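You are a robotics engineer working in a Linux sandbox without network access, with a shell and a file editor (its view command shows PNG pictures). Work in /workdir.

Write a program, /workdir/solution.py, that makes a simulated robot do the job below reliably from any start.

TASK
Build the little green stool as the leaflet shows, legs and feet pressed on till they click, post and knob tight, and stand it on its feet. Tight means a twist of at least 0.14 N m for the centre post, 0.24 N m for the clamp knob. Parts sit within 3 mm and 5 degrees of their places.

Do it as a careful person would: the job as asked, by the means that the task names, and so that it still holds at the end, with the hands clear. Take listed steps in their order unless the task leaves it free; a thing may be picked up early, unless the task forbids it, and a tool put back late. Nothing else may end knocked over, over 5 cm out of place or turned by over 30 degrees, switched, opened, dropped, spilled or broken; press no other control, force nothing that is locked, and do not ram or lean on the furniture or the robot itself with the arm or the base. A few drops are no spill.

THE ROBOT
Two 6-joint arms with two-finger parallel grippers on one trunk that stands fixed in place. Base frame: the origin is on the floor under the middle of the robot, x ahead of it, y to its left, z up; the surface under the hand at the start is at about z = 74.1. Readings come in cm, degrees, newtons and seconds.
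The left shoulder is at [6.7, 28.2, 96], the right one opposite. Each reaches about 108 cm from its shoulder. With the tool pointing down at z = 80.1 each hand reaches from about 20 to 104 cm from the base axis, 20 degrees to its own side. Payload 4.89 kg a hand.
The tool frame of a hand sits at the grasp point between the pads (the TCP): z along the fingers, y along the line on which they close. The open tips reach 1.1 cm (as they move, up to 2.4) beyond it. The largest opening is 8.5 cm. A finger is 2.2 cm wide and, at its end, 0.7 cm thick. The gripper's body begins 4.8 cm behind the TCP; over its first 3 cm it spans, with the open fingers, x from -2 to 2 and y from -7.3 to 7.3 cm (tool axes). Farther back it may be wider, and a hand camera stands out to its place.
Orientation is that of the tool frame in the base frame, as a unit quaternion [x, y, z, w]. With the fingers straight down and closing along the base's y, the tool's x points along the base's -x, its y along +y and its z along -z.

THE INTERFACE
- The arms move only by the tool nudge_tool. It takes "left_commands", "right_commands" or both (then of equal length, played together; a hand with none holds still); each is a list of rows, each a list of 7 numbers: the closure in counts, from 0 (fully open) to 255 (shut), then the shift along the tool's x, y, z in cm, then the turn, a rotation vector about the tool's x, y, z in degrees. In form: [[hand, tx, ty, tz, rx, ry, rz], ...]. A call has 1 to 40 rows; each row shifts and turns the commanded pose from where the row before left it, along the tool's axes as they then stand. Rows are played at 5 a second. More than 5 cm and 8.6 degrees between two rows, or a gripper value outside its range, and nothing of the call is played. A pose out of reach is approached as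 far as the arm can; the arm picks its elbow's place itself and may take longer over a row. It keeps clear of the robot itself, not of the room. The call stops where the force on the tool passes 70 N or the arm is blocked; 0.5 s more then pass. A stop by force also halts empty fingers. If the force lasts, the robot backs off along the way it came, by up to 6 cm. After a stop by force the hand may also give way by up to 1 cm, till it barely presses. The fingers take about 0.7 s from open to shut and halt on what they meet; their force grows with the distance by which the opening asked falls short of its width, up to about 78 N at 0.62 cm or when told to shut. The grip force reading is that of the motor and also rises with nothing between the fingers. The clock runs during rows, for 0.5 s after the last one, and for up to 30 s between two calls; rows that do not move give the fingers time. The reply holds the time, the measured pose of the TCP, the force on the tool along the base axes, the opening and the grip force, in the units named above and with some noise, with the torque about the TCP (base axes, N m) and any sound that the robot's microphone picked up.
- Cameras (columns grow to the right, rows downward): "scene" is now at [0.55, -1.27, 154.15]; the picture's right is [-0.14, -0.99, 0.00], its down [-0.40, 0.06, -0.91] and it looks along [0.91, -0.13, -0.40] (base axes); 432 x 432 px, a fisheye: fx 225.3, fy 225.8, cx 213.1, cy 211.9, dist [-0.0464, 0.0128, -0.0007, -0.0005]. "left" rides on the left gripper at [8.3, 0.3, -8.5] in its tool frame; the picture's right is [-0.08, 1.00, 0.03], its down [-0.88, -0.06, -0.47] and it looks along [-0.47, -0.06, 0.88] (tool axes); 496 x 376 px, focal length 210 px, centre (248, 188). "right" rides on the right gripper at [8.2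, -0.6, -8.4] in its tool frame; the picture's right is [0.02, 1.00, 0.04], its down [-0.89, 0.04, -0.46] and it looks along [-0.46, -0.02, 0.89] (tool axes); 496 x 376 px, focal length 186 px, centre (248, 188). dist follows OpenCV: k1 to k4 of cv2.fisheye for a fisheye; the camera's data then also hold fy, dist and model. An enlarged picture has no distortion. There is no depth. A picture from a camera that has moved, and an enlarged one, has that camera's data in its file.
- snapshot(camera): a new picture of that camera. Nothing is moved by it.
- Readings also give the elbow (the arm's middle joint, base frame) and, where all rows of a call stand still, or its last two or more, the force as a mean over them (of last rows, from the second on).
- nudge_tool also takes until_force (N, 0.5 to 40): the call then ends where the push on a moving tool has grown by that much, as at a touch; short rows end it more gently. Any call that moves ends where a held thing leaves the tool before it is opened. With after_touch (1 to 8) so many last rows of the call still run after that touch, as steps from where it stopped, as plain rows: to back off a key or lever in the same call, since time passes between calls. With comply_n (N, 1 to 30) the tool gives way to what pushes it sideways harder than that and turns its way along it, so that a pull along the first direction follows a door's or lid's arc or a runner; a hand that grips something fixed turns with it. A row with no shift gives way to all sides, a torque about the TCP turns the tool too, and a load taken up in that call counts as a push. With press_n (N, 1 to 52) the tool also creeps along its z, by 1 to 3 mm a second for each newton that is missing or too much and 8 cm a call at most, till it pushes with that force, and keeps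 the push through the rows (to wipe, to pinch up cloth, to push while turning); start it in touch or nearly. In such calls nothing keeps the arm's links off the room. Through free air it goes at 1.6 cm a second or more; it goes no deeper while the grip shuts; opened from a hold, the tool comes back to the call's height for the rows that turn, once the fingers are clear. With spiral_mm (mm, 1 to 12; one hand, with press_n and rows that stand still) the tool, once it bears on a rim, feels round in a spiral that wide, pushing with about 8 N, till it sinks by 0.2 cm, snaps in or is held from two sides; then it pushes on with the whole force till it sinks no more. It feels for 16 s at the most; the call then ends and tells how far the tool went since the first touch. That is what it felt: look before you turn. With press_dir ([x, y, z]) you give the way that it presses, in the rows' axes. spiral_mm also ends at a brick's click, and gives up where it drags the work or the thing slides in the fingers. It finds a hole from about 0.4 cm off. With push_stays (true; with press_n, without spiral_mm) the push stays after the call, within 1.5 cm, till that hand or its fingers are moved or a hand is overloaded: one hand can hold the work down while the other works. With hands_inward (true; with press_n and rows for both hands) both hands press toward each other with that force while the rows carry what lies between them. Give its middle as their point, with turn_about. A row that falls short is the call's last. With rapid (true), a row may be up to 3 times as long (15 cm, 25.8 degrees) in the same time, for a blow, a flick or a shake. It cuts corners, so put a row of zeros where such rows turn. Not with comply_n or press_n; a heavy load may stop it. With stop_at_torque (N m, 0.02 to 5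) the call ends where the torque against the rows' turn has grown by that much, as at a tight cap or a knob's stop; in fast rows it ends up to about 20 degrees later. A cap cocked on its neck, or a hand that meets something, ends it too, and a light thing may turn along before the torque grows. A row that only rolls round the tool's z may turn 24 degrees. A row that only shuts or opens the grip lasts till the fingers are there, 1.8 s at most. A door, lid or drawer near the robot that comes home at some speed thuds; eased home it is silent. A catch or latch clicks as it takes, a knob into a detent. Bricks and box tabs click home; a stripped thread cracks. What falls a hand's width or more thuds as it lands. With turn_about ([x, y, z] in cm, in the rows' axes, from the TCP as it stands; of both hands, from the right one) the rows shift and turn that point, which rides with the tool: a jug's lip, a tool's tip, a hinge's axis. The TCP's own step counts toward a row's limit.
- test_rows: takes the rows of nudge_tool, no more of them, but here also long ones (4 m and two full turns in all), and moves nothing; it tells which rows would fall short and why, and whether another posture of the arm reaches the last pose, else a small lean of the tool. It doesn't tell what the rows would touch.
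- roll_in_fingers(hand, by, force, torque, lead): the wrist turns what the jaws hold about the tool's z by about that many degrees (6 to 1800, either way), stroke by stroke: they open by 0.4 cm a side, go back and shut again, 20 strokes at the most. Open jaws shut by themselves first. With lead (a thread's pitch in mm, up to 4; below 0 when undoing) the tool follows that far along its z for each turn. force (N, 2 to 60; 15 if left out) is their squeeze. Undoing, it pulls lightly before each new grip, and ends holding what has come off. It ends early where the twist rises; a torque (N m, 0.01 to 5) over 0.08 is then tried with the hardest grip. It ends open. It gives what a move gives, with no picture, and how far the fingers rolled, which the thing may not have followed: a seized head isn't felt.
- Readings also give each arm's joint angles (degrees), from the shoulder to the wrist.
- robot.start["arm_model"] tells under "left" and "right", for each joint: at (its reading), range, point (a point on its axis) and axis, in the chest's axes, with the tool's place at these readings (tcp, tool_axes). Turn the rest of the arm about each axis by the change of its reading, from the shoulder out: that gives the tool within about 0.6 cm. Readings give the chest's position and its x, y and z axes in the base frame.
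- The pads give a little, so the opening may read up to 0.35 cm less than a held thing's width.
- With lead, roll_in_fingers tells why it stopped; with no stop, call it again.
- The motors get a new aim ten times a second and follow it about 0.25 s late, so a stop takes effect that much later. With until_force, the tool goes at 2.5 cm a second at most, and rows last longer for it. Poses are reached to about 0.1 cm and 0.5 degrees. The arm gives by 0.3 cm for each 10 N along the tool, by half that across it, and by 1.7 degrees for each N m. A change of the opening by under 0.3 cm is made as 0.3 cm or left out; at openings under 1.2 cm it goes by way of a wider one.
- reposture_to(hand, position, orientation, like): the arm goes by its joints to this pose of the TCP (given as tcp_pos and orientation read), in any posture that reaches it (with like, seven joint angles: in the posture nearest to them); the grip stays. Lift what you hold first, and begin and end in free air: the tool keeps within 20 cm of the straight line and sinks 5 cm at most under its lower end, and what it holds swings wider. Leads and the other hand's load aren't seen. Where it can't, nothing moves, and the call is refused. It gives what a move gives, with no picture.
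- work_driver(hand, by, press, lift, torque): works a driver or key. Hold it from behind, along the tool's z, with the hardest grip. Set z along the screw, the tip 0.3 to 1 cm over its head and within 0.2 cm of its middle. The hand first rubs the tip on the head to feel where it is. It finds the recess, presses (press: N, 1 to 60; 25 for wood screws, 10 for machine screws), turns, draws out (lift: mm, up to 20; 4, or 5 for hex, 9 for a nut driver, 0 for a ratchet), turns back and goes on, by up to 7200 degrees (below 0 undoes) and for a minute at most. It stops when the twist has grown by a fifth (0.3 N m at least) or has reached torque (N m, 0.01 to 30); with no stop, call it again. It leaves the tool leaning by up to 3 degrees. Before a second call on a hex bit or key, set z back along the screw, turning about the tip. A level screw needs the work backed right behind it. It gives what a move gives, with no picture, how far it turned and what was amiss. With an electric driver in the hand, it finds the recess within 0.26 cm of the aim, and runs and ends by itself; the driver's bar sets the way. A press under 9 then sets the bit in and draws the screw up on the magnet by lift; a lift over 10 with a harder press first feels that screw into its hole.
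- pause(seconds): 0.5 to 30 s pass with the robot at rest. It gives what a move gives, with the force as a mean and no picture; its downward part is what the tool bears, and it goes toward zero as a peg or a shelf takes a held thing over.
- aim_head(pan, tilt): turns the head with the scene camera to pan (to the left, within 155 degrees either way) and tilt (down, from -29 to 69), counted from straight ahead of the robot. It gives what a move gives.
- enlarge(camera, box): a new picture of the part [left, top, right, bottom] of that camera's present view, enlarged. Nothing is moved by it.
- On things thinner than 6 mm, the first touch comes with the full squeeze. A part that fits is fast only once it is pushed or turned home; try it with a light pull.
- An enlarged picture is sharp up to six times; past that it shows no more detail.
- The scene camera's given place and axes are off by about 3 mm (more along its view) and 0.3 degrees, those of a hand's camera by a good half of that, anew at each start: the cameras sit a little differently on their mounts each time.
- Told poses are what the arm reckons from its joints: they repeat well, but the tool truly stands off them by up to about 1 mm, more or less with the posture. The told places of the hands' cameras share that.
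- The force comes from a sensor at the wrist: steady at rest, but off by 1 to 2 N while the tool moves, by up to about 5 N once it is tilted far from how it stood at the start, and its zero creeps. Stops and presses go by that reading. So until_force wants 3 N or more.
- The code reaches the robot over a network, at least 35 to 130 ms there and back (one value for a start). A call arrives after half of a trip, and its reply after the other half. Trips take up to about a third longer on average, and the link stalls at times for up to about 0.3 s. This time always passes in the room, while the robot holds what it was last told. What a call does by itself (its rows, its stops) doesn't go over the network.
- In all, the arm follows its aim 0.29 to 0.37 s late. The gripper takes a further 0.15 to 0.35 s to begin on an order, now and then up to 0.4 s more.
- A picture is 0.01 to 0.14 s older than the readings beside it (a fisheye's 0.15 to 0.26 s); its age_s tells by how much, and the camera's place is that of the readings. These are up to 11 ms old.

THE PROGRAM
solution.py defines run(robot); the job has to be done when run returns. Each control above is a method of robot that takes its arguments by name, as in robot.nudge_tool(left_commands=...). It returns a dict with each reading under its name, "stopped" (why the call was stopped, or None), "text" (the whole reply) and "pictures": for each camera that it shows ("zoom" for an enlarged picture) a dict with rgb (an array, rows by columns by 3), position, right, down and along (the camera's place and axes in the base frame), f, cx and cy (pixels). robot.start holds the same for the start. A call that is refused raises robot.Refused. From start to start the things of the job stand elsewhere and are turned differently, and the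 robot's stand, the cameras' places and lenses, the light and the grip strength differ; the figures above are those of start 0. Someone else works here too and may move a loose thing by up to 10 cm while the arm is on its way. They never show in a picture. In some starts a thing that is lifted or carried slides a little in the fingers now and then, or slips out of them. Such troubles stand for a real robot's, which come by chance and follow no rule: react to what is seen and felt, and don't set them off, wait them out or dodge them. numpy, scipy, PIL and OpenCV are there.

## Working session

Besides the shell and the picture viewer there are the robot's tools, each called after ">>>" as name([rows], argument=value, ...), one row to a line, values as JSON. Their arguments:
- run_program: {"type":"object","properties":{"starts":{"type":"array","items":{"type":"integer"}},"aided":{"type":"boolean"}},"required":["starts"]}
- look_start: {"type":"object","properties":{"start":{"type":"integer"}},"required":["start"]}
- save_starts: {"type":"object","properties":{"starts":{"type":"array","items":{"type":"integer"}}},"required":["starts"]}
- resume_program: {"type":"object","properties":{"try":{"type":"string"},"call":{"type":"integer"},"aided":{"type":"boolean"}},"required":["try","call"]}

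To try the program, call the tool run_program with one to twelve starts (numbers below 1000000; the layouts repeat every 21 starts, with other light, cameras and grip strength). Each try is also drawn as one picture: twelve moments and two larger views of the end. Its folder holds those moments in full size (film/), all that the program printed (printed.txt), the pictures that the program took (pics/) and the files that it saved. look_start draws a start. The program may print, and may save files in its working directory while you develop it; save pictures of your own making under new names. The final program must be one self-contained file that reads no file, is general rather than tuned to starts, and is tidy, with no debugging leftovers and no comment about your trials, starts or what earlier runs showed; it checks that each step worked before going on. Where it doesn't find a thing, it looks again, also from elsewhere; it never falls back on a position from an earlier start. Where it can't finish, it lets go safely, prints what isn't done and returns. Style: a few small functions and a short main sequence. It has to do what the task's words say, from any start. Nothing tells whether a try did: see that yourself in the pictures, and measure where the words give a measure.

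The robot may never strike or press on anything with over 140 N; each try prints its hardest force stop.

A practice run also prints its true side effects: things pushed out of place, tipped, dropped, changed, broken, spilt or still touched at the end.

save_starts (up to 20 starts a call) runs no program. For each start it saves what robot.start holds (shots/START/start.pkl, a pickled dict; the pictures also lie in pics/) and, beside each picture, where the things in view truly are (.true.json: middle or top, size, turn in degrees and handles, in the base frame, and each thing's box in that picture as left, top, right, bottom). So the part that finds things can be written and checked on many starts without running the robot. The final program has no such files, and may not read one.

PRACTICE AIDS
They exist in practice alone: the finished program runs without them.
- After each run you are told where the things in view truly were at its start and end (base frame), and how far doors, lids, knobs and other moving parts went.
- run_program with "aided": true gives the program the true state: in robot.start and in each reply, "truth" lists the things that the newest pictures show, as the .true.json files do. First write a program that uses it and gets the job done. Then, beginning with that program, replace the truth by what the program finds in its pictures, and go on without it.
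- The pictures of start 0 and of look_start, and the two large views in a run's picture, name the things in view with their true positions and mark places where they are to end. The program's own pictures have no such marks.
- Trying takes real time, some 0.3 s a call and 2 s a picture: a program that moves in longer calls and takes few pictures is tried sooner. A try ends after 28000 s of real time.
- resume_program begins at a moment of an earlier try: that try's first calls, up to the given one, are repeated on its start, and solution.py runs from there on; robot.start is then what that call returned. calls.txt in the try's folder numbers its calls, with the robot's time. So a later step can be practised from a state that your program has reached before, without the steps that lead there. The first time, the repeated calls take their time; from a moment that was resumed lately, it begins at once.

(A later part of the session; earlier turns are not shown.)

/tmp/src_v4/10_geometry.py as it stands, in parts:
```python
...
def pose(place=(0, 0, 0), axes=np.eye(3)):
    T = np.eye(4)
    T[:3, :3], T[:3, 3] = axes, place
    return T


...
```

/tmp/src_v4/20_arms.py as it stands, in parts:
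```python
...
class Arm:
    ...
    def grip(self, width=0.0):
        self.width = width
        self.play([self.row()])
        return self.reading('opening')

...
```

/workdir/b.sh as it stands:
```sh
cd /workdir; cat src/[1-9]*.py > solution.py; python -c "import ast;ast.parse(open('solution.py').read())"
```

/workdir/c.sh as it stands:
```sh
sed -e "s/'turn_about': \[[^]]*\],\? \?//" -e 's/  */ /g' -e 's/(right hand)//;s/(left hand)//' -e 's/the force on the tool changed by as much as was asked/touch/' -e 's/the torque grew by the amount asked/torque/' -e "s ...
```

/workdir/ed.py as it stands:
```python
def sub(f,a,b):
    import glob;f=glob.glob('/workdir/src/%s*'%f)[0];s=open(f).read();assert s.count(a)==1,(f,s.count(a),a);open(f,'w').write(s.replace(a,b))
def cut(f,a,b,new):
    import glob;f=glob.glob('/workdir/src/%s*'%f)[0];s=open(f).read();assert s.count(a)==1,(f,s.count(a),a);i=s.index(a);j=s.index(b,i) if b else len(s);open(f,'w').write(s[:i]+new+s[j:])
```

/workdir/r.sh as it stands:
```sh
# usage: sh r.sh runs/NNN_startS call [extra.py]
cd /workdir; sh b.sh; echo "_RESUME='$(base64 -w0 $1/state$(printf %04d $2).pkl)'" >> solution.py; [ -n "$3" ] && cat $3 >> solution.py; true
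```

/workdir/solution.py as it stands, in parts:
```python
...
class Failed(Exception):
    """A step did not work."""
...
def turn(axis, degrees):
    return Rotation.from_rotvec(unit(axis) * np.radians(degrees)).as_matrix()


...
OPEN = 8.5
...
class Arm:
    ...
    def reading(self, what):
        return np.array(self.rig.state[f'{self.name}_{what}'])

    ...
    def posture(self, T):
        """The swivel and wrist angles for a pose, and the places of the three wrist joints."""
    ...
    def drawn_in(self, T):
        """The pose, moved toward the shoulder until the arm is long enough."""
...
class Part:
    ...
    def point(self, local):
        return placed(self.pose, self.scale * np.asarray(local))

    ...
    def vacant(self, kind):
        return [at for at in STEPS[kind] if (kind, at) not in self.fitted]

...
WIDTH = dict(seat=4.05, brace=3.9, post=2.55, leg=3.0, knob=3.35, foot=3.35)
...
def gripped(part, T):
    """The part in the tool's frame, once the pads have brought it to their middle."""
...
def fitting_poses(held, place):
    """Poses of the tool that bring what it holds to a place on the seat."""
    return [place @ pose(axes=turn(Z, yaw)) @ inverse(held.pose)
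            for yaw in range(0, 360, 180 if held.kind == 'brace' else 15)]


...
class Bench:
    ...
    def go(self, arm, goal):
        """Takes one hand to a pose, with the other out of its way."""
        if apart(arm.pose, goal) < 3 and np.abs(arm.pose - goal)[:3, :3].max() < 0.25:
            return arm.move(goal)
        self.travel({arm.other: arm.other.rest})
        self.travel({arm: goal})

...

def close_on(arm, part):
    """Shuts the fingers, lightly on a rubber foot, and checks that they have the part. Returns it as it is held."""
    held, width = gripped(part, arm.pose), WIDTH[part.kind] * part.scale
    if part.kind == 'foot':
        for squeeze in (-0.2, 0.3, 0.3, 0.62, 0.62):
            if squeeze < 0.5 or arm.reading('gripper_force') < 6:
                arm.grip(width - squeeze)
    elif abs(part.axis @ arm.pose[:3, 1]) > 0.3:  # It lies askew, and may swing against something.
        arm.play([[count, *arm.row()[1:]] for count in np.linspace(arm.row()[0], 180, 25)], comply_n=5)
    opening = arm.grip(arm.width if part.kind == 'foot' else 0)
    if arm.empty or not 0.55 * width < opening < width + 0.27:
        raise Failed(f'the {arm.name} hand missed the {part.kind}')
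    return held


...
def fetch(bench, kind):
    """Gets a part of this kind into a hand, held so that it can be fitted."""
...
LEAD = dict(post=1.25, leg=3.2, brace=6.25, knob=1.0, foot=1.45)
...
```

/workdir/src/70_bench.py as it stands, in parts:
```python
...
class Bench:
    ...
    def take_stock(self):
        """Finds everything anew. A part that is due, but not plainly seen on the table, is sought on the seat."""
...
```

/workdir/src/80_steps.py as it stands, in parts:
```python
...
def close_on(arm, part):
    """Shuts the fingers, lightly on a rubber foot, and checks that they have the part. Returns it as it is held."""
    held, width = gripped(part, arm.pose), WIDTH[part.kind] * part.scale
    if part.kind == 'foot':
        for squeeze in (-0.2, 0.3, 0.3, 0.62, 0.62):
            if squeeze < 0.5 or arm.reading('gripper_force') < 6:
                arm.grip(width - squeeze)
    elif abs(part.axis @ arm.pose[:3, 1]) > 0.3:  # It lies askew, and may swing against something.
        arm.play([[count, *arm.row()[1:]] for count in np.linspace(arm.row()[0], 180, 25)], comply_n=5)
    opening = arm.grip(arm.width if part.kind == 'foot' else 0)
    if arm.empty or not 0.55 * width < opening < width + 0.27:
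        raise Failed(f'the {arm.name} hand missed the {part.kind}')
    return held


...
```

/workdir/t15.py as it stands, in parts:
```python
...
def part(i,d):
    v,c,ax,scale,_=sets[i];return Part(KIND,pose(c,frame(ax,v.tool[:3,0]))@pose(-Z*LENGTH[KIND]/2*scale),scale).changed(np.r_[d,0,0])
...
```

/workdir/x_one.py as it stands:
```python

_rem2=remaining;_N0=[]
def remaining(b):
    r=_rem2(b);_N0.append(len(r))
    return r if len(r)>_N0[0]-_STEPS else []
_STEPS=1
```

>>> resume_program(try="030_start48", call=285, aided=true)

```text
start 48: the program ran to its end; ended at 616 s after 62 calls; force stops 0; side effects: none; picture: runs/031_start48/film.png
truly, at the start (base frame, cm): stool seat middle [83.6, -10.6, 76.5], turned -177.0 degrees; cross brace middle [94.7, -35.3, 76.6], turned -141.0 degrees; centre post middle [76.4, 21.8, 76.7], turned -128.0 degrees; stool leg middle [73.4, 30.0, 76.9], turned -85.0 degrees; stool leg middle [78.3, 7.9, 76.2], turned -94.0 degrees; stool leg middle [103.7, 19.3, 76.4], turned -50.0 degrees; stool leg middle [102.1, 14.0, 76.4], turned 80.0 degrees; clamp knob middle [75.4, -46.7, 76.4], turned 3.0 degrees; rubber foot middle [74.8, -31.1, 76.6], turned 132.0 degrees; rubber foot middle [71.5, 15.3, 76.5], turned 128.0 degrees; rubber foot middle [67.8, -29.2, 75.7], turned 73.0 degrees; rubber foot middle [70.7, -38.4, 76.2], turned 4.0 degrees; stool brace insert middle [85.5, -38.3, 75.4], turned -91.0 degrees; stool leg insert middle [84.7, 20.3, 76.2], turned -96.0 degrees
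truly, at the end (base frame, cm): stool seat middle [73.8, -9.7, 76.5], turned -92.0 degrees; cross brace middle [94.7, -35.3, 76.6], turned -141.0 degrees; centre post middle [73.8, -9.7, 81.1], turned 128.0 degrees; stool leg middle [79.6, -18.4, 82.4], turned -28.0 degrees; stool leg middle [67.6, -18.0, 82.4], turned -50.0 degrees; stool leg middle [80.0, -1.4, 82.4], turned -143.0 degrees; stool leg middle [68.1, -1.1, 82.4], turned -39.0 degrees; clamp knob middle [75.4, -46.7, 76.4], turned 3.0 degrees; rubber foot middle [74.8, -31.1, 76.6], turned 132.0 degrees; rubber foot middle [71.2, 13.9, 76.5], turned 131.0 degrees; rubber foot middle [67.8, -29.2, 75.7], turned 73.0 degrees; rubber foot middle [70.7, -38.4, 76.2], turned 4.0 degrees
The stool is built and stands on its feet.
```

```bash
cd /workdir && cat runs/031_start48/log.txt | sh c.sh 170 | head -42
```

```text
 #1 t504 {pan: 0, tilt: 42}
== mount leg real 343
== pick leg real 343
GRASP left leg [100.98 7.47 77.42] [ 0.53 0.03 -0.85] w7.8 held [2.09 0. 0.17]
 #5 t509 R14 [47.95, -33.09, 119.98] F[0.0, -0.2, 0.0] Mz-0.01 op8.52/0 q7=-6
 #6 t513 L19 [93.3, 13.09, 94.34] F[1.8, 0.5, 0.5] Mz-0.04 op7.88/0 q7=13
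 #8 t516 L8 [96.98, 7.28, 83.76] F[1.8, 0.2, 1.5] Mz0.01 op7.88/0 q7=16
SEEN leg [104.74 10.86 76.23] ax[0.7 0.71 0.02] q0.81 ERR[-0.16 -0.04 0.03] tilt89/90 q2 0.73
GRASP left leg [100.59 7.37 77.37] [ 0.54 0.05 -0.84] w7.8 held [2.09 0. 0.17]
 #10 t517 L2 [96.55, 7.02, 83.74] F[2.0, 0.7, 0.2] Mz-0.05 op7.88/0 q7=16
 #11 t518 L3 [98.6, 7.22, 80.41] F[1.9, 0.3, 0.5] Mz-0.02 op7.88/0 q7=16
 #12 t521 {until_force: 5} L10 [100.53, 7.39, 77.42] F[1.8, 0.8, 0.5] Mz-0.05 op7.88/0 q7=15
 #13 t528 {comply_n: 5} L25 [100.53, 7.36, 77.44] F[1.6, 0.2, 1.3] Mz-0.01 op3.64/0 q7=16 stopped in row 20 : the held thing left the tool
 #14 t529 L1 [100.53, 7.37, 77.47] F[1.7, 1.1, 1.5] Mz0.02 op3.2/70 q7=16
 #15 t531 L5 [100.52, 7.33, 81.46] F[1.6, 0.4, 0.0] Mz-0.04 op3.16/71 q7=16
LOAD leg [107.92 7.83 79.55] ax[ 0.99 0.08 -0.07] q0.52 ERR[ 0.12 -0.57 -0.55] tilt94/90 held [ 0.62 -0.08 1.3 ] [-0.8 0.01 0.6 ]
== set_down real 362
 #18 t536 L21 [64.42, 6.08, 80.08] F[2.0, 0.2, 0.8] Mz0.02 op3.12/71 q7=21
 #19 t540 {until_force: 4} L17 [64.54, 6.08, 77.45] F[1.6, 0.6, 1.7] Mz-0.05 op3.08/70 q7=21 stopped in row 16 : touch
 #20 t542 L1 [64.54, 6.08, 77.45] F[2.0, 0.8, 1.3] Mz-0.05 op4.91/0 q7=21
 #21 t543 L4 [61.51, 6.12, 81.44] F[2.4, -0.1, 0.6] Mz0.0 op4.91/0 q7=22
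== pick leg real 373
GRASP right leg [69.17 6.2 77.46] [-0. -0.14 -0.99] w4.8 held [4.35 0. 1.43]
 #22 t548 L15 [48.02, 33.0, 120.04] F[0.5, -0.7, 0.1] Mz0.0 op4.91/0 q7=-6
 #23 t551 R14 [69.22, 2.22, 93.74] F[-0.2, -0.1, -0.1] Mz-0.02 op6.53/0 q7=27
 #25 t554 R8 [69.22, 7.25, 84.83] F[0.1, 0.3, 0.9] Mz0.01 op6.53/0 q7=31
SEEN leg [71.78 5.96 76.29] ax[1. 0.03 0. ] q0.97 ERR[-0.12 -0.04 0.09] tilt90/90 q2 0.97
GRASP left leg [68.87 5.87 77.29] [ 0. 0. -1.] w4.8 held [4.35 0. 1.01]
 #27 t558 R16 [48.08, -33.13, 119.93] F[0.1, 0.5, 0.1] Mz-0.03 op6.53/0 q7=-6
 #28 t562 L16 [68.93, 5.97, 84.79] F[0.2, -0.4, 0.6] Mz-0.01 op4.91/0 q7=21
 #29 t564 L3 [68.84, 5.9, 81.02] F[-0.2, -0.3, 0.6] Mz0.0 op4.91/0 q7=21
 #30 t566 {until_force: 5} L10 [68.88, 5.91, 77.34] F[-0.1, -0.3, 0.9] Mz0.0 op4.91/0 q7=21
 #31 t568 L1 [68.87, 5.9, 77.36] F[0.1, -0.6, 2.5] Mz-0.01 op3.04/70 q7=21
 #32 t570 L5 [68.87, 5.93, 81.31] F[-0.4, -0.5, 0.0] Mz-0.04 op3.04/71 q7=21
LOAD leg [71.72 6. 80.26] ax[ 1. 0.03 -0.02] q0.95 ERR[-0.18 -0. 0.06] tilt91/90 held [ 4.4 -0.01 0.97] [-1. -0. 0.01]
== hand_over real 393
 #35 t575 L18 [83.95, 14.18, 96.14] F[-0.2, -0.1, 0.9] Mz0.03 op3.04/71 q7=-92
 #36 t578 R14 [84.07, 1.52, 107.33] F[0.0, -1.3, -0.8] Mz-0.02 op4.8/0 q7=13
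LOAD leg [83.98 11.27 97.41] ax[ 0.01 -0.71 0.7 ] q0.84 ERR[-0.02 0.07 -0.09] tilt46/46 held [ 4.26 -0.01 1.05] [-1. 0. 0.01]
 #40 t580 R3 [84.03, 3.85, 104.69] F[0.2, -0.9, -0.5] Mz-0.01 op4.8/0 q7=15
 #41 t583 {until_force: 8} R11 [84.03, 7.77, 100.88] F[0.3, -1.1, -0.2] Mz0.01 op4.8/0 q7=19
 #42 t585 R1 [84.03, 7.76, 100.89] F[0.3, -1.8, -0.2] Mz0.06 op2.37/71 q7=19
```

```bash
cd /workdir && python - <<'E'
from ed import *
cut('80',"    elif abs(part.axis @ arm.pose[:3, 1]) > 0.3:","    opening = arm.grip(arm.width if","")
E
sh r.sh runs/030_start48 285 x_one.py
```

```text
(no output)
```

>>> resume_program(try="030_start48", call=285, aided=true)

```text
start 48: the program ran to its end; ended at 610 s after 61 calls; force stops 0; side effects: none; picture: runs/032_start48/film.png
truly, at the start (base frame, cm): stool seat middle [83.6, -10.6, 76.5], turned -177.0 degrees; cross brace middle [94.7, -35.3, 76.6], turned -141.0 degrees; centre post middle [76.4, 21.8, 76.7], turned -128.0 degrees; stool leg middle [73.4, 30.0, 76.9], turned -85.0 degrees; stool leg middle [78.3, 7.9, 76.2], turned -94.0 degrees; stool leg middle [103.7, 19.3, 76.4], turned -50.0 degrees; stool leg middle [102.1, 14.0, 76.4], turned 80.0 degrees; clamp knob middle [75.4, -46.7, 76.4], turned 3.0 degrees; rubber foot middle [74.8, -31.1, 76.6], turned 132.0 degrees; rubber foot middle [71.5, 15.3, 76.5], turned 128.0 degrees; rubber foot middle [67.8, -29.2, 75.7], turned 73.0 degrees; rubber foot middle [70.7, -38.4, 76.2], turned 4.0 degrees; stool brace insert middle [85.5, -38.3, 75.4], turned -91.0 degrees; stool leg insert middle [84.7, 20.3, 76.2], turned -96.0 degrees
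truly, at the end (base frame, cm): stool seat middle [73.8, -9.8, 76.5], turned -92.0 degrees; cross brace middle [94.7, -35.3, 76.6], turned -141.0 degrees; centre post middle [73.8, -9.8, 81.1], turned 128.0 degrees; stool leg middle [79.6, -18.4, 82.4], turned -28.0 degrees; stool leg middle [67.6, -18.1, 82.4], turned -50.0 degrees; stool leg middle [80.0, -1.5, 82.4], turned -143.0 degrees; stool leg middle [68.1, -1.1, 82.4], turned -46.0 degrees; clamp knob middle [75.4, -46.7, 76.4], turned 3.0 degrees; rubber foot middle [74.8, -31.1, 76.6], turned 132.0 degrees; rubber foot middle [71.2, 13.9, 76.5], turned 131.0 degrees; rubber foot middle [67.8, -29.2, 75.7], turned 73.0 degrees; rubber foot middle [70.7, -38.4, 76.2], turned 4.0 degrees
The stool is built and stands on its feet.
```

```bash
cd /workdir && cat runs/032_start48/log.txt | sh c.sh 170 | sed -n 9,18p; ls runs/029_start48/state* | tail -14 | tr '\n' ' '; grep -n "PRINT\|== mount" runs/029_start48/log.txt | tail -22
```

```text
GRASP left leg [100.59 7.38 77.35] [ 0.54 0.04 -0.84] w7.8 held [2.09 0. 0.17]
 #10 t517 L2 [96.52, 7.03, 83.58] F[2.1, 0.7, 0.2] Mz-0.04 op7.88/0 q7=16
 #11 t518 L3 [98.61, 7.28, 80.49] F[1.5, 0.2, 0.7] Mz-0.02 op7.84/0 q7=16
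 #12 t521 {until_force: 5} L10 [100.67, 7.28, 77.34] F[1.8, 0.0, 0.3] Mz0.02 op7.88/0 q7=16
 #13 t523 L1 [100.64, 7.34, 77.43] F[1.3, 1.7, 1.6] Mz0.06 op3.2/71 q7=16
 #14 t524 L5 [100.6, 7.3, 81.38] F[1.7, -0.4, 0.4] Mz0.03 op3.2/70 q7=16
LOAD leg [108.08 7.79 79.55] ax[ 0.99 0.07 -0.07] q0.50 ERR[ 0.08 -0.71 -0.55] tilt94/90 held [ 0.5 -0.08 1.24] [-0.8 0.01 0.61]
== set_down real 15
 #17 t530 L21 [64.44, 6.08, 79.9] F[1.9, -0.1, 0.4] Mz0.01 op3.16/71 q7=21
 #18 t534 {until_force: 4} L17 [64.31, 6.06, 77.38] F[1.8, 0.1, 1.5] Mz-0.01 op3.16/70 q7=21 stopped in row 16 : touch
runs/029_start48/state0841.pkl runs/029_start48/state0849.pkl runs/029_start48/state0864.pkl runs/029_start48/state0872.pkl runs/029_start48/state0890.pkl runs/029_start48/state0896.pkl runs/029_start48/state0914.pkl runs/029_start48/state0920.pkl runs/029_start48/state0938.pkl runs/029_start48/state0944.pkl runs/029_start48/state0962.pkl runs/029_start48/state0968.pkl runs/029_start48/state0986.pkl runs/029_start48/state0987.pkl 872:== mount foot real 1364
888:PRINT Mishap: the foot slipped out of the right hand.
902:== mount foot real 1388
946:== mount foot real 1437
1011:PRINT Mishap: the foot did not go on.
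1021:== mount foot real 1655
1136:PRINT Mishap: the foot did not go on.
1146:== mount foot real 1945
1194:PRINT Mishap: the left hand missed the foot.
1207:== mount foot real 2010
1228:PRINT Mishap: the foot slipped out of the right hand.
1240:== mount foot real 2036
1266:PRINT Mishap: no foot is to be seen.
1276:== mount foot real 2058
1302:PRINT Mishap: no foot is to be seen.
1312:== mount foot real 2081
1338:PRINT Mishap: no foot is to be seen.
1348:== mount foot real 2102
1374:PRINT Mishap: no foot is to be seen.
1384:== mount foot real 2125
1410:PRINT Mishap: no foot is to be seen.
1413:PRINT Not done: fit a foot, fit a foot, stand the stool on its feet.
```

```bash
cd /workdir && sed -n 880,903p runs/029_start48/log.txt | cut -c1-150; ls runs/029_start48/state* | tr '\n' ' ' | sed 's/runs.029_start48.//g'; cat > x_stock.py <<'E'

_rem3=remaining;_N1=[]
def remaining(b):
    if not _N1:_N1.append(1);b.take_stock()
    return _rem3(b)
E
```

```text
SEEN foot [ 74.61 -31.12  76.59] ax[0.03 0.01 1.  ] q0.98 ERR[-0.09 -0.02 -0.01] tilt2/0 q2 0.98
GRASP right foot [ 74.65 -31.1   78.11] [-0.03 -0.01 -1.  ] w5.2 held [0.   0.   2.62]
  #614 t1105  R2 [74.81, -31.04, 85.56] F[0.0, 0.0, 0.3] Mz-0.02 op5.16/0 q7=-2
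  #615 t1106  R3 [74.76, -31.02, 81.76] F[0.0, -0.2, 0.4] Mz-0.04 op5.16/0 q7=-2
  #616 t1109 {'until_force': 5} R10 [74.7, -31.02, 78.07] F[-0.3, 0.0, 0.6] Mz-0.02 op5.16/0 q7=-2
  #617 t1110  R1 [74.71, -31.01, 78.07] F[-0.2, 0.0, 0.5] Mz-0.02 op3.56/0 q7=-2
  #618 t1112  R1 [74.65, -31.01, 78.12] F[0.1, -0.1, 0.5] Mz-0.03 op2.92/18 q7=-2 stopped in row 1 (right hand): the held thing left the tool
  #619 t1113  R1 [74.64, -31.0, 78.15] F[-0.2, -0.1, 0.5] Mz-0.03 op3.0/11 q7=-2 stopped in row 1 (right hand): the held thing left the tool
PRINT Mishap: the foot slipped out of the right hand.
== free_hands real 1379
  #621 t1116  R1 [74.65, -30.99, 82.14] F[0.2, 0.0, -0.4] Mz-0.06 op4.64/0 q7=-2
  #622 t1117  R4 [74.78, -30.98, 88.17] F[0.0, 0.2, -0.3] Mz-0.04 op4.64/0 q7=-2
  #623 t1121  R13 [48.01, -33.01, 119.98] F[0.1, -0.2, -0.2] Mz-0.05 op4.64/0 q7=-6
  #624 enlarge scene
  #625 enlarge scene
  #626 t1124  L14 [80.07, 14.02, 107.98] F[0.9, -0.3, -0.2] Mz0.04 op8.52/0 q7=-71 R14 [82.02, -34.53, 108.07] F[-0.6, 0.5, 0.6] Mz-0.02 op8.52/0 q7=-
  #627 snapshot left
  #628 snapshot right
SURVEY table 74.66 scale 1.008 
     seat [74.24 -8.35 76.41] ax[-0.  0.  1.] q0.78 ERR[-0.06  0.05 -0.09] tilt0/0 yaw0.1 
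     foot [ 74.59 -30.95  76.73] ax[0.05 0.02 1.  ] q0.00 ERR[-0.01  0.05  0.13] tilt3/0 
     foot [66.35  9.05 75.91] ax[-0.02 -0.04  1.  ] q0.00 ERR[-0.05 -0.05  0.21] tilt2/0
== mount foot real 1388
== pick foot real 1388
state0004.pkl state0032.pkl state0034.pkl state0068.pkl state0127.pkl state0150.pkl state0186.pkl state0223.pkl state0235.pkl state0243.pkl state0255.pkl state0263.pkl state0300.pkl state0309.pkl state0317.pkl state0354.pkl state0366.pkl state0374.pkl state0397.pkl state0426.pkl state0478.pkl state0492.pkl state0500.pkl state0608.pkl state0620.pkl state0628.pkl state0661.pkl state0841.pkl state0849.pkl state0864.pkl state0872.pkl state0890.pkl state0896.pkl state0914.pkl state0920.pkl state0938.pkl state0944.pkl state0962.pkl state0968.pkl state0986.pkl state0987.pkl 
```

```bash
cd /workdir && sh r.sh runs/029_start48 500 x_stock.py
```

```text
(no output)
```

>>> resume_program(try="029_start48", call=500, aided=true)

```text
start 48: the program ran to its end; ended at 1280 s after 237 calls; force stops 0; side effects: none; picture: runs/033_start48/film.png
truly, at the start (base frame, cm): stool seat middle [83.6, -10.6, 76.5], turned -177.0 degrees; cross brace middle [94.7, -35.3, 76.6], turned -141.0 degrees; centre post middle [76.4, 21.8, 76.7], turned -128.0 degrees; stool leg middle [73.4, 30.0, 76.9], turned -85.0 degrees; stool leg middle [78.3, 7.9, 76.2], turned -94.0 degrees; stool leg middle [103.7, 19.3, 76.4], turned -50.0 degrees; stool leg middle [102.1, 14.0, 76.4], turned 80.0 degrees; clamp knob middle [75.4, -46.7, 76.4], turned 3.0 degrees; rubber foot middle [74.8, -31.1, 76.6], turned 132.0 degrees; rubber foot middle [71.5, 15.3, 76.5], turned 128.0 degrees; rubber foot middle [67.8, -29.2, 75.7], turned 73.0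 degrees; rubber foot middle [70.7, -38.4, 76.2], turned 4.0 degrees; stool brace insert middle [85.5, -38.3, 75.4], turned -91.0 degrees; stool leg insert middle [84.7, 20.3, 76.2], turned -96.0 degrees
truly, at the end (base frame, cm): stool seat middle [83.0, -6.4, 88.5], turned -5.0 degrees; cross brace middle [83.0, -6.4, 81.0], turned -5.0 degrees; stool leg middle [90.9, -13.1, 82.6], turned -69.0 degrees; stool leg middle [74.0, -11.6, 82.6], turned 111.0 degrees; stool leg middle [92.0, -1.2, 82.6], turned -130.0 degrees; stool leg middle [75.1, 0.3, 82.6], turned -60.0 degrees; clamp knob middle [83.0, -6.4, 79.5], turned 85.0 degrees; rubber foot middle [75.1, 0.3, 75.7], turned 45.0 degrees; rubber foot middle [74.0, -11.6, 75.7], turned 48.0 degrees; rubber foot middle [90.9, -13.1, 75.7], turned 1.0 degrees; rubber foot middle [92.0, -1.2, 75.7], turned 6.0 degrees
Mishap: the right hand missed the foot.
Mishap: the foot slipped out of the right hand.
The stool is built and stands on its feet.
```

```bash
cd /workdir && cat runs/033_start48/log.txt | sh c.sh 150 | head -70
```

```text
 #1 t911 {pan: 0, tilt: 42}
 #5 t915 L14 [47.95, 33.0, 120.04] F[0.2, 0.2, 0.6] Mz-0.01 op8.52/0 q7=-6 R14 [47.92, -33.03, 119.95] F[0.3, 0.3, 0.1] Mz-0.02 op8.52/0 q7=-6
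 #8 t919 L14 [80.08, 14.01, 107.81] F[0.8, -0.6, 0.2] Mz0.01 op8.52/0 q7=-70 R14 [82.0, -34.68, 107.95] F[-0.2, 0.6, 1.0] Mz-0.02 op8.52/0 q7=-87
SURVEY table 74.66 scale 1.008 
 seat [73.92 -9.73 76.45] ax[-0. 0. 1.] q0.77 ERR[-0.08 -0.03 -0.05] tilt0/0 yaw0.3 
 foot [ 70.71 -38.29 76.38] ax[-0.12 0.01 0.99] q0.67 ERR[0.01 0.11 0.18] tilt7/16 
 foot [ 74.67 -31.03 76.72] ax[0.07 0. 1. ] q0.62 ERR[0.07 0.07 0.12] tilt4/0 
 foot [71.6 15.47 76.55] ax[0.06 0. 1. ] q0.59 ERR[ 0.1 -0.03 0.05] tilt3/0 
 foot [ 98.21 -22.35 75.88] ax[0.03 0.03 1. ] q0.11 ERR[ 18.81 -4.25 -14.02] tilt2/25
 #11 t923 R14 [47.94, -33.07, 119.89] F[-0.2, 0.4, -0.2] Mz-0.02 op8.52/0 q7=-6
 #12 t927 L15 [70.12, -14.31, 102.25] F[0.4, -0.6, 0.9] Mz-0.01 op8.52/0 q7=102
 #14 t930 L11 [71.85, -3.98, 102.01] F[0.1, -0.4, 1.1] Mz0.0 op8.52/0 q7=-45
 #16 t934 L14 [47.96, 32.91, 119.92] F[0.7, -0.5, 1.4] Mz-0.01 op8.52/0 q7=-6
 #17 t937 R16 [76.08, -4.23, 102.06] F[-0.5, 0.2, 0.1] Mz-0.02 op8.52/0 q7=129
 #19 t940 R10 [67.9, -9.86, 108.07] F[-0.2, 0.3, 0.4] Mz-0.03 op8.52/0 q7=16
 #21 t943 R10 [76.0, -15.38, 102.17] F[-0.1, 0.5, 0.1] Mz-0.02 op8.52/0 q7=-99
 #23 t947 R14 [47.96, -32.94, 120.03] F[-0.1, 0.4, 0.2] Mz-0.03 op8.52/0 q7=-6
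STRAY foot [ 79.38 -18.11 89.93] ax[0.06 0.41 0.91] q0.92 ERR[-0.02 -0.01 0.03] tilt25/25
== mount foot real 822
== pick foot real 822
GRASP right foot [ 79.48 -17.49 91.3 ] [-0.06 -0.41 -0.91] w5.2 held [0. 0. 2.62]
 #25 t954 R12 [80.02, -14.49, 98.05] F[-0.3, 1.0, 1.2] Mz-0.01 op5.2/0 q7=-0
 #26 t955 R3 [79.65, -16.0, 94.66] F[0.0, 1.1, 1.3] Mz-0.01 op5.2/0 q7=-2
 #27 t958 {until_force: 5} R10 [79.54, -17.48, 91.35] F[-0.1, 0.9, 0.6] Mz0.0 op5.2/0 q7=-2
 #28 t959 R1 [79.54, -17.48, 91.3] F[-0.1, 0.8, 1.1] Mz-0.01 op3.6/0 q7=-2
 #29 t961 R1 [79.55, -17.51, 91.33] F[-0.1, 0.6, 1.0] Mz-0.02 op3.35/24 q7=-2
 #30 t962 R1 [79.55, -17.51, 91.33] F[-0.3, 0.3, 1.0] Mz-0.02 op3.35/24 q7=-2
 #31 t963 R1 [79.55, -17.51, 91.33] F[0.0, 0.4, 0.9] Mz-0.02 op3.35/24 q7=-2
 #32 t964 R4 [79.55, -17.51, 91.33] F[-0.2, 0.4, 1.2] Mz-0.02 op3.35/25 q7=-2
 #33 t966 R4 [79.55, -17.47, 92.52] F[-0.3, 0.7, 0.3] Mz-0.03 op3.35/24 q7=-2
 #36 t967 R4 [79.57, -17.51, 91.36] F[-0.6, 2.0, 1.8] Mz-0.01 op3.35/25 q7=-2
FAST False seat [73.88 -9.75 76.39] ax[-0. 0. 1.] q0.74
 #37 t969 R5 [79.57, -17.56, 95.34] F[-0.4, 1.1, 0.2] Mz0.0 op3.35/25 q7=-2
LOAD foot [ 79.25 -18.19 94.04] ax[0.06 0.42 0.91] q0.94 ERR[-0.15 0.01 0.14] tilt25/25 held [0.17 0.02 2.61] [ 0.01 -0. -1. ]
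== line_up real 844
 #40 t972 R11 [79.27, -18.85, 93.7] F[-0.3, -0.2, 0.3] Mz0.01 op3.35/24 q7=102
LOAD foot [ 79.3 -18.63 92.27] ax[-0. 0.02 1. ] q0.97 ERR[0. 0.17 0.17] tilt1/0 held [0.2 0.02 2.55] [ 0.01 -0. -1. ]
SEAT seat [73.93 -9.79 76.43] ax[-0. 0. 1.] q0.69 ERR[-0.07 0.01 -0.07] tilt0/0 yaw0.1
 #45 t974 R2 [79.15, -19.07, 92.75] F[-0.7, 0.0, 0.1] Mz-0.01 op3.35/24 q7=102
 #46 t975 R2 [79.15, -19.07, 92.75] F[-0.6, -0.1, 0.2] Mz-0.01 op3.35/24 q7=102
HOME [ 79.19 -19.06 90.66]
 #47 t977 {until_force: 5} R10 [79.17, -19.01, 92.01] F[-0.3, 0.1, 0.9] Mz0.0 op3.35/24 q7=102 stopped in row 6 : touch
 #48 t980 {press_n: 12, spiral_mm: 6} R8 [79.21, -19.03, 90.88] F[-1.0, -0.2, 1.7] Mz-0.02 op3.35/24 q7=102 the right tool went since the first touch:
 #49 t981 R4 [79.21, -19.03, 90.88] F[-0.7, 0.0, 1.1] Mz-0.01 op3.35/25 q7=102
 #50 t983 R1 [79.21, -19.03, 90.88] F[-0.1, -0.2, 0.4] Mz-0.02 op5.16/0 q7=102
== push_top real 862
 #51 t984 R3 [79.26, -18.82, 94.17] F[-0.3, 0.1, -0.5] Mz-0.03 op5.16/0 q7=102
 #52 t986 R1 [79.26, -18.81, 94.16] F[-0.2, 0.2, -0.6] Mz-0.03 op0.0/57 q7=102
 #53 t988 {until_force: 5.0} R7 [79.28, -18.79, 92.79] F[-0.5, 0.0, 1.2] Mz-0.01 op0.0/61 q7=102 stopped in row 7 : touch
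 #54 t990 {press_n: 52} R8 [79.26, -18.79, 92.66] F[-10.3, -2.5, 51.4] Mz0.0 op0.0/61 q7=102 heard: snap
 #55 t992 R4 [79.34, -18.79, 92.66] F[0.9, -0.1, 3.5] Mz-0.02 op0.0/57 q7=102
 #56 t993 R2 [79.17, -18.89, 94.1] F[-0.4, 0.1, -0.5] Mz-0.03 op0.0/57 q7=102
 #57 t994 R4 [79.17, -18.88, 94.1] F[-0.1, 0.1, -0.2] Mz-0.03 op0.0/56 q7=102
 #58 t996 R4 [79.19, -18.88, 98.05] F[-0.1, 0.4, -0.6] Mz-0.04 op0.0/57 q7=102
== mount foot real 875
== pick foot real 875
GRASP left foot [71.68 15.47 78.06] [-0.06 -0. -1. ] w5.2 held [-0. 0. 2.62]
 #59 t999 R15 [47.9, -32.92, 119.92] F[-0.4, 0.0, 0.0] Mz-0.03 op0.0/57 q7=-6
 #60 t1002 L11 [72.44, 21.48, 93.22] F[0.5, -0.1, 0.5] Mz0.01 op6.53/0 q7=6
 #62 t1004 L7 [72.07, 15.51, 85.52] F[0.4, 0.0, 1.4] Mz0.01 op6.53/0 q7=10
SEEN foot [71.53 15.51 76.61] ax[ 0.03 -0.01 1. ] q0.98 ERR[0.03 0.01 0.11] tilt2/0 q2 0.98
GRASP left foot [71.57 15.49 78.12] [-0.03 0.01 -1. ] w5.2 held [-0. -0. 2.62]
 #64 t1006 L2 [71.82, 15.38, 85.59] F[1.0, -0.5, 1.2] Mz0.01 op5.12/0 q7=12
 #65 t1008 L3 [71.66, 15.44, 81.91] F[0.9, -0.1, 1.7] Mz0.03 op5.12/0 q7=12
 #66 t1010 {until_force: 5} L10 [71.55, 15.48, 78.12] F[1.0, 0.1, 1.7] Mz0.01 op5.12/0 q7=11
 #67 t1012 L1 [71.55, 15.47, 78.12] F[0.8, -0.1, 1.9] Mz0.01 op3.64/0 q7=11
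 #68 t1014 L1 [71.54, 15.57, 78.05] F[0.5, -0.6, 1.1] Mz0.02 op3.2/2 q7=11 stopped in row 1 : the held thing left the tool
 #69 t1014 L1 [71.55, 15.56, 78.07] F[0.4, -0.7, 1.3] Mz0.02 op3.2/4 q7=11
 #70 t1016 L1 [71.52, 15.57, 78.13] F[0.3, -0.6, 1.8] Mz0.01 op2.37/38 q7=11
 #71 t1017 L1 [71.52, 15.57, 78.02] F[0.1, -0.9, 2.2] Mz0.02 op3.16/15 q7=11 stopped in row 1 : the held thing left the tool
```

```bash
cd /workdir && cat runs/033_start48/log.txt | sh c.sh 150 | sed -n 71,400p | grep -n -B9 "PRINT\|^LOAD.*held.*" | grep -v "^--" | grep "op[0-3]\|PRINT\|GRASP" | cut -c1-150 | head -50
```

```text
1- #72 t1019 L5 [71.52, 15.56, 82.06] F[0.5, -0.1, 0.4] Mz-0.03 op2.79/14 q7=11
4- #75 t1022 L13 [80.73, -1.85, 93.64] F[0.5, -0.4, 1.4] Mz-0.01 op2.79/14 q7=107
29-GRASP right foot [ 70.2 -38.36 77.67] [ 0.27 -0.02 -0.96] w5.2 held [-0. 0. 2.62]
33- #101 t1061 R1 [70.17, -38.38, 77.61] F[-0.8, -0.2, 0.2] Mz-0.01 op3.6/0 q7=-9
34- #102 t1062 R1 [70.17, -38.38, 77.63] F[-1.1, -0.5, 0.3] Mz0.0 op3.04/6 q7=-9
35- #103 t1063 R1 [70.17, -38.38, 77.63] F[-1.2, -0.4, 0.4] Mz-0.01 op3.04/7 q7=-9
36- #104 t1064 R1 [70.17, -38.38, 77.63] F[-0.9, -0.5, 0.6] Mz-0.01 op3.04/6 q7=-9
37- #105 t1066 R5 [70.17, -38.39, 81.63] F[-0.6, -0.3, -0.7] Mz-0.01 op3.04/7 q7=-9
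40- #108 t1069 R14 [67.21, -17.91, 93.8] F[-0.3, 0.5, 0.6] Mz-0.03 op3.04/7 q7=120
65-GRASP right foot [ 74.55 -31.09 78.2 ] [-0.01 -0. -1. ] w5.2 held [0. 0. 2.62]
69- #134 t1106 R1 [74.57, -31.07, 78.19] F[-0.2, -0.1, 0.5] Mz-0.03 op3.56/0 q7=-2
70- #135 t1107 R1 [74.56, -31.07, 78.21] F[-0.3, 0.0, 0.8] Mz-0.03 op3.16/4 q7=-2
71- #136 t1108 R1 [74.57, -31.07, 78.21] F[-0.4, -0.3, 0.8] Mz-0.03 op3.16/5 q7=-2
72- #137 t1110 R1 [74.56, -31.07, 78.16] F[-0.1, 0.2, 0.9] Mz-0.03 op2.96/15 q7=-2 stopped in row 1 : the held thing left the tool
73- #138 t1111 R1 [74.56, -31.07, 78.17] F[-0.1, 0.3, 0.6] Mz-0.02 op3.76/0 q7=-2 stopped in row 1 : the held thing left the tool
74:PRINT Mishap: the right hand missed the foot.
90-GRASP right foot [ 74.57 -31.05 78.18] [-0.01 -0. -1. ] w5.2 held [-0. -0. 2.62]
94- #155 t1136 R1 [74.65, -31.05, 78.23] F[0.1, 0.0, 0.5] Mz-0.02 op3.6/0 q7=-2
95- #156 t1137 R1 [74.65, -31.04, 78.27] F[-0.4, 0.0, 3.1] Mz-0.02 op3.08/6 q7=-2
96- #157 t1138 R1 [74.65, -31.05, 78.26] F[-0.6, 0.0, 3.2] Mz-0.04 op3.08/8 q7=-2
97- #158 t1138 R1 [74.65, -31.05, 78.26] F[-0.4, -0.1, 3.3] Mz-0.02 op3.08/6 q7=-2
99:PRINT Mishap: the foot slipped out of the right hand.
115-GRASP right foot [ 74.44 -31.03 78.17] [-0.01 -0.01 -1. ] w5.2 held [ 0. -0. 2.62]
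119- #176 t1166 R1 [74.48, -31.05, 78.13] F[-0.1, 0.1, 0.7] Mz-0.01 op3.64/0 q7=-2
120- #177 t1167 R1 [74.48, -31.05, 78.15] F[-0.1, 0.3, 0.9] Mz-0.01 op3.08/5 q7=-2
121- #178 t1168 R1 [74.48, -31.05, 78.15] F[-0.2, 0.0, 1.1] Mz-0.02 op3.08/6 q7=-2
122- #179 t1169 R1 [74.48, -31.05, 78.15] F[-0.2, 0.1, 1.2] Mz-0.02 op3.08/6 q7=-2
123- #180 t1171 R5 [74.46, -31.03, 82.11] F[-0.3, -0.2, -0.3] Mz-0.05 op3.08/6 q7=-2
126- #183 t1175 R15 [68.7, -0.94, 93.65] F[-0.3, 0.1, 0.1] Mz-0.03 op3.08/6 q7=-62
169- #228 t1262 {press_n: 6} L8 [83.04, -6.1, 95.0] F[2.3, -0.4, -2.2] Mz-0.18 op2.48/71 q7=46
178:PRINT The stool is built and stands on its feet.
```

```bash
cd /workdir && grep -B1 -A4 FAILED runs/033_start48/log.txt | cut -c1-170; grep -h -B3 -A1 FAILED runs/030_*/log.txt | cut -c1-170; cat st3.py; python st3.py 030 | cut -c1-200
```

```text
  #158 t1138  R1 [74.65, -31.05, 78.26] F[-0.4, -0.1, 3.3] Mz-0.02 op3.08/6 q7=-2
  #159 FAILED [48.06, 33.09, 120.09] 8.48 0.1 [74.57, -31.05, 82.2] 2.92 0.1
PRINT Mishap: the foot slipped out of the right hand.
== free_hands real 1005
  #160 t1142  R1 [74.57, -31.05, 82.18] F[0.0, -0.1, -0.1] Mz-0.04 op4.72/0 q7=-2
  #161 t1143  R4 [74.62, -31.07, 88.22] F[-0.3, 0.1, -0.4] Mz-0.04 op4.72/0 q7=-2
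  #272 t486  R2 [76.13, -3.72, 92.01] F[-0.2, -0.6, 1.2] Mz0.0 op3.72/69 q7=24
  #273 t488  R2 [76.13, -3.72, 92.01] F[-0.3, -0.4, 1.3] Mz0.01 op3.72/69 q7=24
HOME [76.11 -3.69 85.06]
  #274 FAILED [47.96, 32.91, 119.97] 4.72 0.1 [76.06, -3.72, 86.62] 2.67 0.1
PRINT Mishap: the brace slipped out of the right hand.
--
  #183 t328  L3 [93.87, 50.04, 80.57] F[0.1, 0.5, 0.2] Mz0.0 op4.84/0 q7=104
  #184 t331 {'until_force': 5} L10 [93.87, 50.02, 76.88] F[-0.2, -0.5, 0.6] Mz0.02 op4.84/0 q7=103
  #185 t333  L1 [93.87, 50.02, 76.9] F[-0.4, -0.4, 1.1] Mz0.02 op2.96/39 q7=103
  #186 FAILED [93.86, 50.0, 80.9] 0.0 29.8 [48.0, -32.83, 120.19] 4.04 0.1
PRINT Mishap: the leg slipped out of the left hand.
import re,glob,sys
for f in sorted(sum([glob.glob(f'runs/{b}_*/log.txt') for b in sys.argv[1:]],[])):
    T=open(f).read();L=T.split('\n');sc=re.findall(r'scale (\S+)',T);o=[]
    for i,l in enumerate(L):
        if l.startswith('SEEN foot'):
            s='';on=False
            for x in L[i+2:i+16]:
                if not x.startswith('  #'):
                    s+=' !!!'*x.startswith('PRINT');break
                m=re.search(r'op(\S+)',x)
                if on and m:s+=' '+m[1]+'*'*('left the' in x)
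                on=on or 'until' in x
            o.append(' '.join(s.split()[1:] if '/0' in s[:8] else s.split()))
    if o:print(f[5:-8].replace('start',''),'w%.2f'%(3.35*float(sc[-1])),max(map(int,re.findall(r'op\S+/(\d+)',T))),' | '.join(o[:5]))
030_14 w3.27 32 3.12/4 3.12/4 2.95/9 2.95/9 2.95/10 | 3.48/2* 3.07/4 2.95/7 2.95/8 2.95/8 | 3.12/4 3.12/4 2.95/10 2.95/9 2.95/9 | 3.07/4 3.07/3 2.93/10 2.93/10 2.93/10
030_49 w3.25 32 3.09/4 3.09/3 2.91/8 2.91/8 2.91/8 | 2.91/22 3.45/2* 2.91/8 2.91/8 2.91/9 | 3.09/4 3.03/4 2.91/10 2.91/9 2.88/9 | 3.03/3 3.03/3 2.91/8 2.91/8 2.91/9
030_53 w3.48 46 2.83/27 3.6/2* 3.11/10 3.11/11 3.11/10 | 3.6/2* 3.33/2* 3.08/11 3.08/11 3.08/11 | 3.33/5 3.33/5 3.08/12 3.08/12 3.08/12 | 3.29/4 3.29/4 3.11/10 3.11/10 3.11/10
030_54 w3.23 77 3.04/5 3.04/5 2.8/13 2.8/12 2.8/12 | 2.65/39 3.08/4* 2.84/11 2.84/11 2.84/10 | 3.04/4 3.04/3 2.84/11 2.84/11 2.84/11 | 3.0/6 3.0/6 3.0/6 3.0/6
030_56 w3.26 40 3.12/4 3.12/4 2.92/11 2.92/11 2.92/11 | 3.12/3 3.12/3 2.96/8 2.96/8 2.96/8 | 3.08/5 3.08/5 2.92/10 2.92/9 2.92/10 | 3.12/4 3.12/4 2.92/10 2.92/10 2.92/11
030_58 w3.29 64 3.07/4 3.07/4 2.88/11 2.88/11 2.88/11 | 2.8/29 3.07/4* 2.88/11 2.88/11 2.88/11 | 2.91/14 3.07/4* 2.88/11 2.88/12 2.88/12 | 3.07/4* 3.07/5 2.88/11 2.88/12 2.88/11
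```

```bash
cd /workdir && python - <<'E'
from ed import *
cut('80',"def close_on(arm, part):","    if arm.empty or not 0.55",'''def pinch(arm, width):
    """Closes lightly on something soft, by degrees, till the grip is steady. Returns the opening."""
    forces = [0.0]
    for squeeze in (-0.2, 0.3, 0.3) + (0.62,) * 5:
        if min(forces[-2:]) < 7.5 or np.ptp(forces[-2:]) > 3:
            arm.grip(width - squeeze)
            forces.append(arm.reading('gripper_force'))
    return arm.reading('opening')


def close_on(arm, part):
    """Shuts the fingers, lightly on a rubber foot, and checks that they have the part. Returns it as it is held."""
    held, width = gripped(part, arm.pose), WIDTH[part.kind] * part.scale
    opening = pinch(arm, width) if part.kind == 'foot' else arm.grip()
''')
E
cat > x_chain.py <<'E'

def _drop(b,kind,rng):
    arm=fetch(b,kind);at=b.seat.vacant(kind)[rng.integers(len(b.seat.vacant(kind)))]
    p=b.seat.point(np.multiply(at,(*rng.uniform(.3,.85,2),1))+[*rng.uniform(-3,3,2)*(kind in('brace','knob','post')),0])
    T=min(fitting_poses(arm.held,pose(p+(LEAD[kind]+1.5)*Z,b.seat.pose[:3,:3]@turn(Z,rng.uniform(-40,40))@turn(rng.normal(size=3),8))),key=lambda T:abs(arm.posture(T)[0][3]))
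    b.go(arm,arm.drawn_in(T));arm.held=None;arm.grip(OPEN);raise Failed('TEST DROP '+kind)
_m0=mount;_DONE=set()
def mount(b,kind):
    if len(b.seat.fitted) in _WHEN and len(b.seat.fitted) not in _DONE:
        _DONE.add(len(b.seat.fitted));_drop(b,kind,_RNG)
    return _m0(b,kind)
E
sh r.sh runs/022_start13 196 x_chain.py; echo "_WHEN=(4,5,6,7,9);_RNG=np.random.default_rng(5)" >> solution.py
```

```text
(no output)
```

>>> resume_program(try="022_start13", call=196, aided=true)

```text
start 13: the program ran to its end; ended at 1517 s after 643 calls; force stops 0; side effects: none; picture: runs/034_start13/film.png
truly, at the start (base frame, cm): stool seat middle [87.5, -1.7, 75.1], turned -80.0 degrees; cross brace middle [94.7, -43.3, 75.2], turned 121.0 degrees; centre post middle [64.5, 30.5, 75.4], turned -19.0 degrees; stool leg middle [68.9, 38.2, 75.2], turned 36.0 degrees; stool leg middle [85.9, 13.0, 74.8], turned -89.0 degrees; stool leg middle [96.6, 24.7, 74.8], turned 100.0 degrees; stool leg middle [85.9, 22.1, 81.3], turned -61.0 degrees; clamp knob middle [69.4, 21.3, 75.0], turned 135.0 degrees; rubber foot middle [69.1, -26.4, 75.2], turned 145.0 degrees; rubber foot middle [77.4, -41.9, 75.2], turned 120.0 degrees; rubber foot middle [80.1, -29.5, 75.2], turned -5.0 degrees; rubber foot middle [71.9, -36.3, 75.2], turned -171.0 degrees; stool leg insert middle [76.9, 26.5, 74.8], turned -87.0 degrees; stool brace insert middle [85.6, -33.9, 74.0], turned -74.0 degrees
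truly, at the end (base frame, cm): stool seat middle [75.9, -3.9, 75.1], turned -85.0 degrees; cross brace middle [75.8, -3.9, 82.6], turned -85.0 degrees; centre post middle [75.9, -3.9, 79.8], turned 24.0 degrees; stool leg middle [82.6, -11.9, 81.1], turned -68.0 degrees; stool leg middle [70.6, -13.0, 81.1], turned -86.0 degrees; stool leg middle [69.1, 4.1, 81.1], turned -63.0 degrees; stool leg middle [81.1, 5.2, 81.1], turned 19.0 degrees; clamp knob middle [65.0, 11.0, 74.2], turned 132.0 degrees; rubber foot middle [69.1, -26.4, 75.2], turned 145.0 degrees; rubber foot middle [77.4, -41.9, 75.2], turned 120.0 degrees; rubber foot middle [80.1, -29.5, 75.2], turned -5.0 degrees; rubber foot middle [71.9, -36.3, 75.2], turned -171.0 degrees
Mishap: the left hand missed the leg.
Mishap: TEST DROP brace.
Mishap: TEST DROP knob.
Mishap: the knob did not go on.
Mishap: there is no way to hand the knob over.
Mishap: there is no way to hand the knob over.
Mishap: the knob did not go on.
Mishap: the hands did not meet as planned.
Mishap: no good hold on the knob was found.
Mishap: no good hold on the knob was found.
Mishap: no good hold on the knob was found.
Not done: fit a knob, tighten the knob, fit a foot, fit a foot, fit a foot, fit a foot, stand the stool on its feet.
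```

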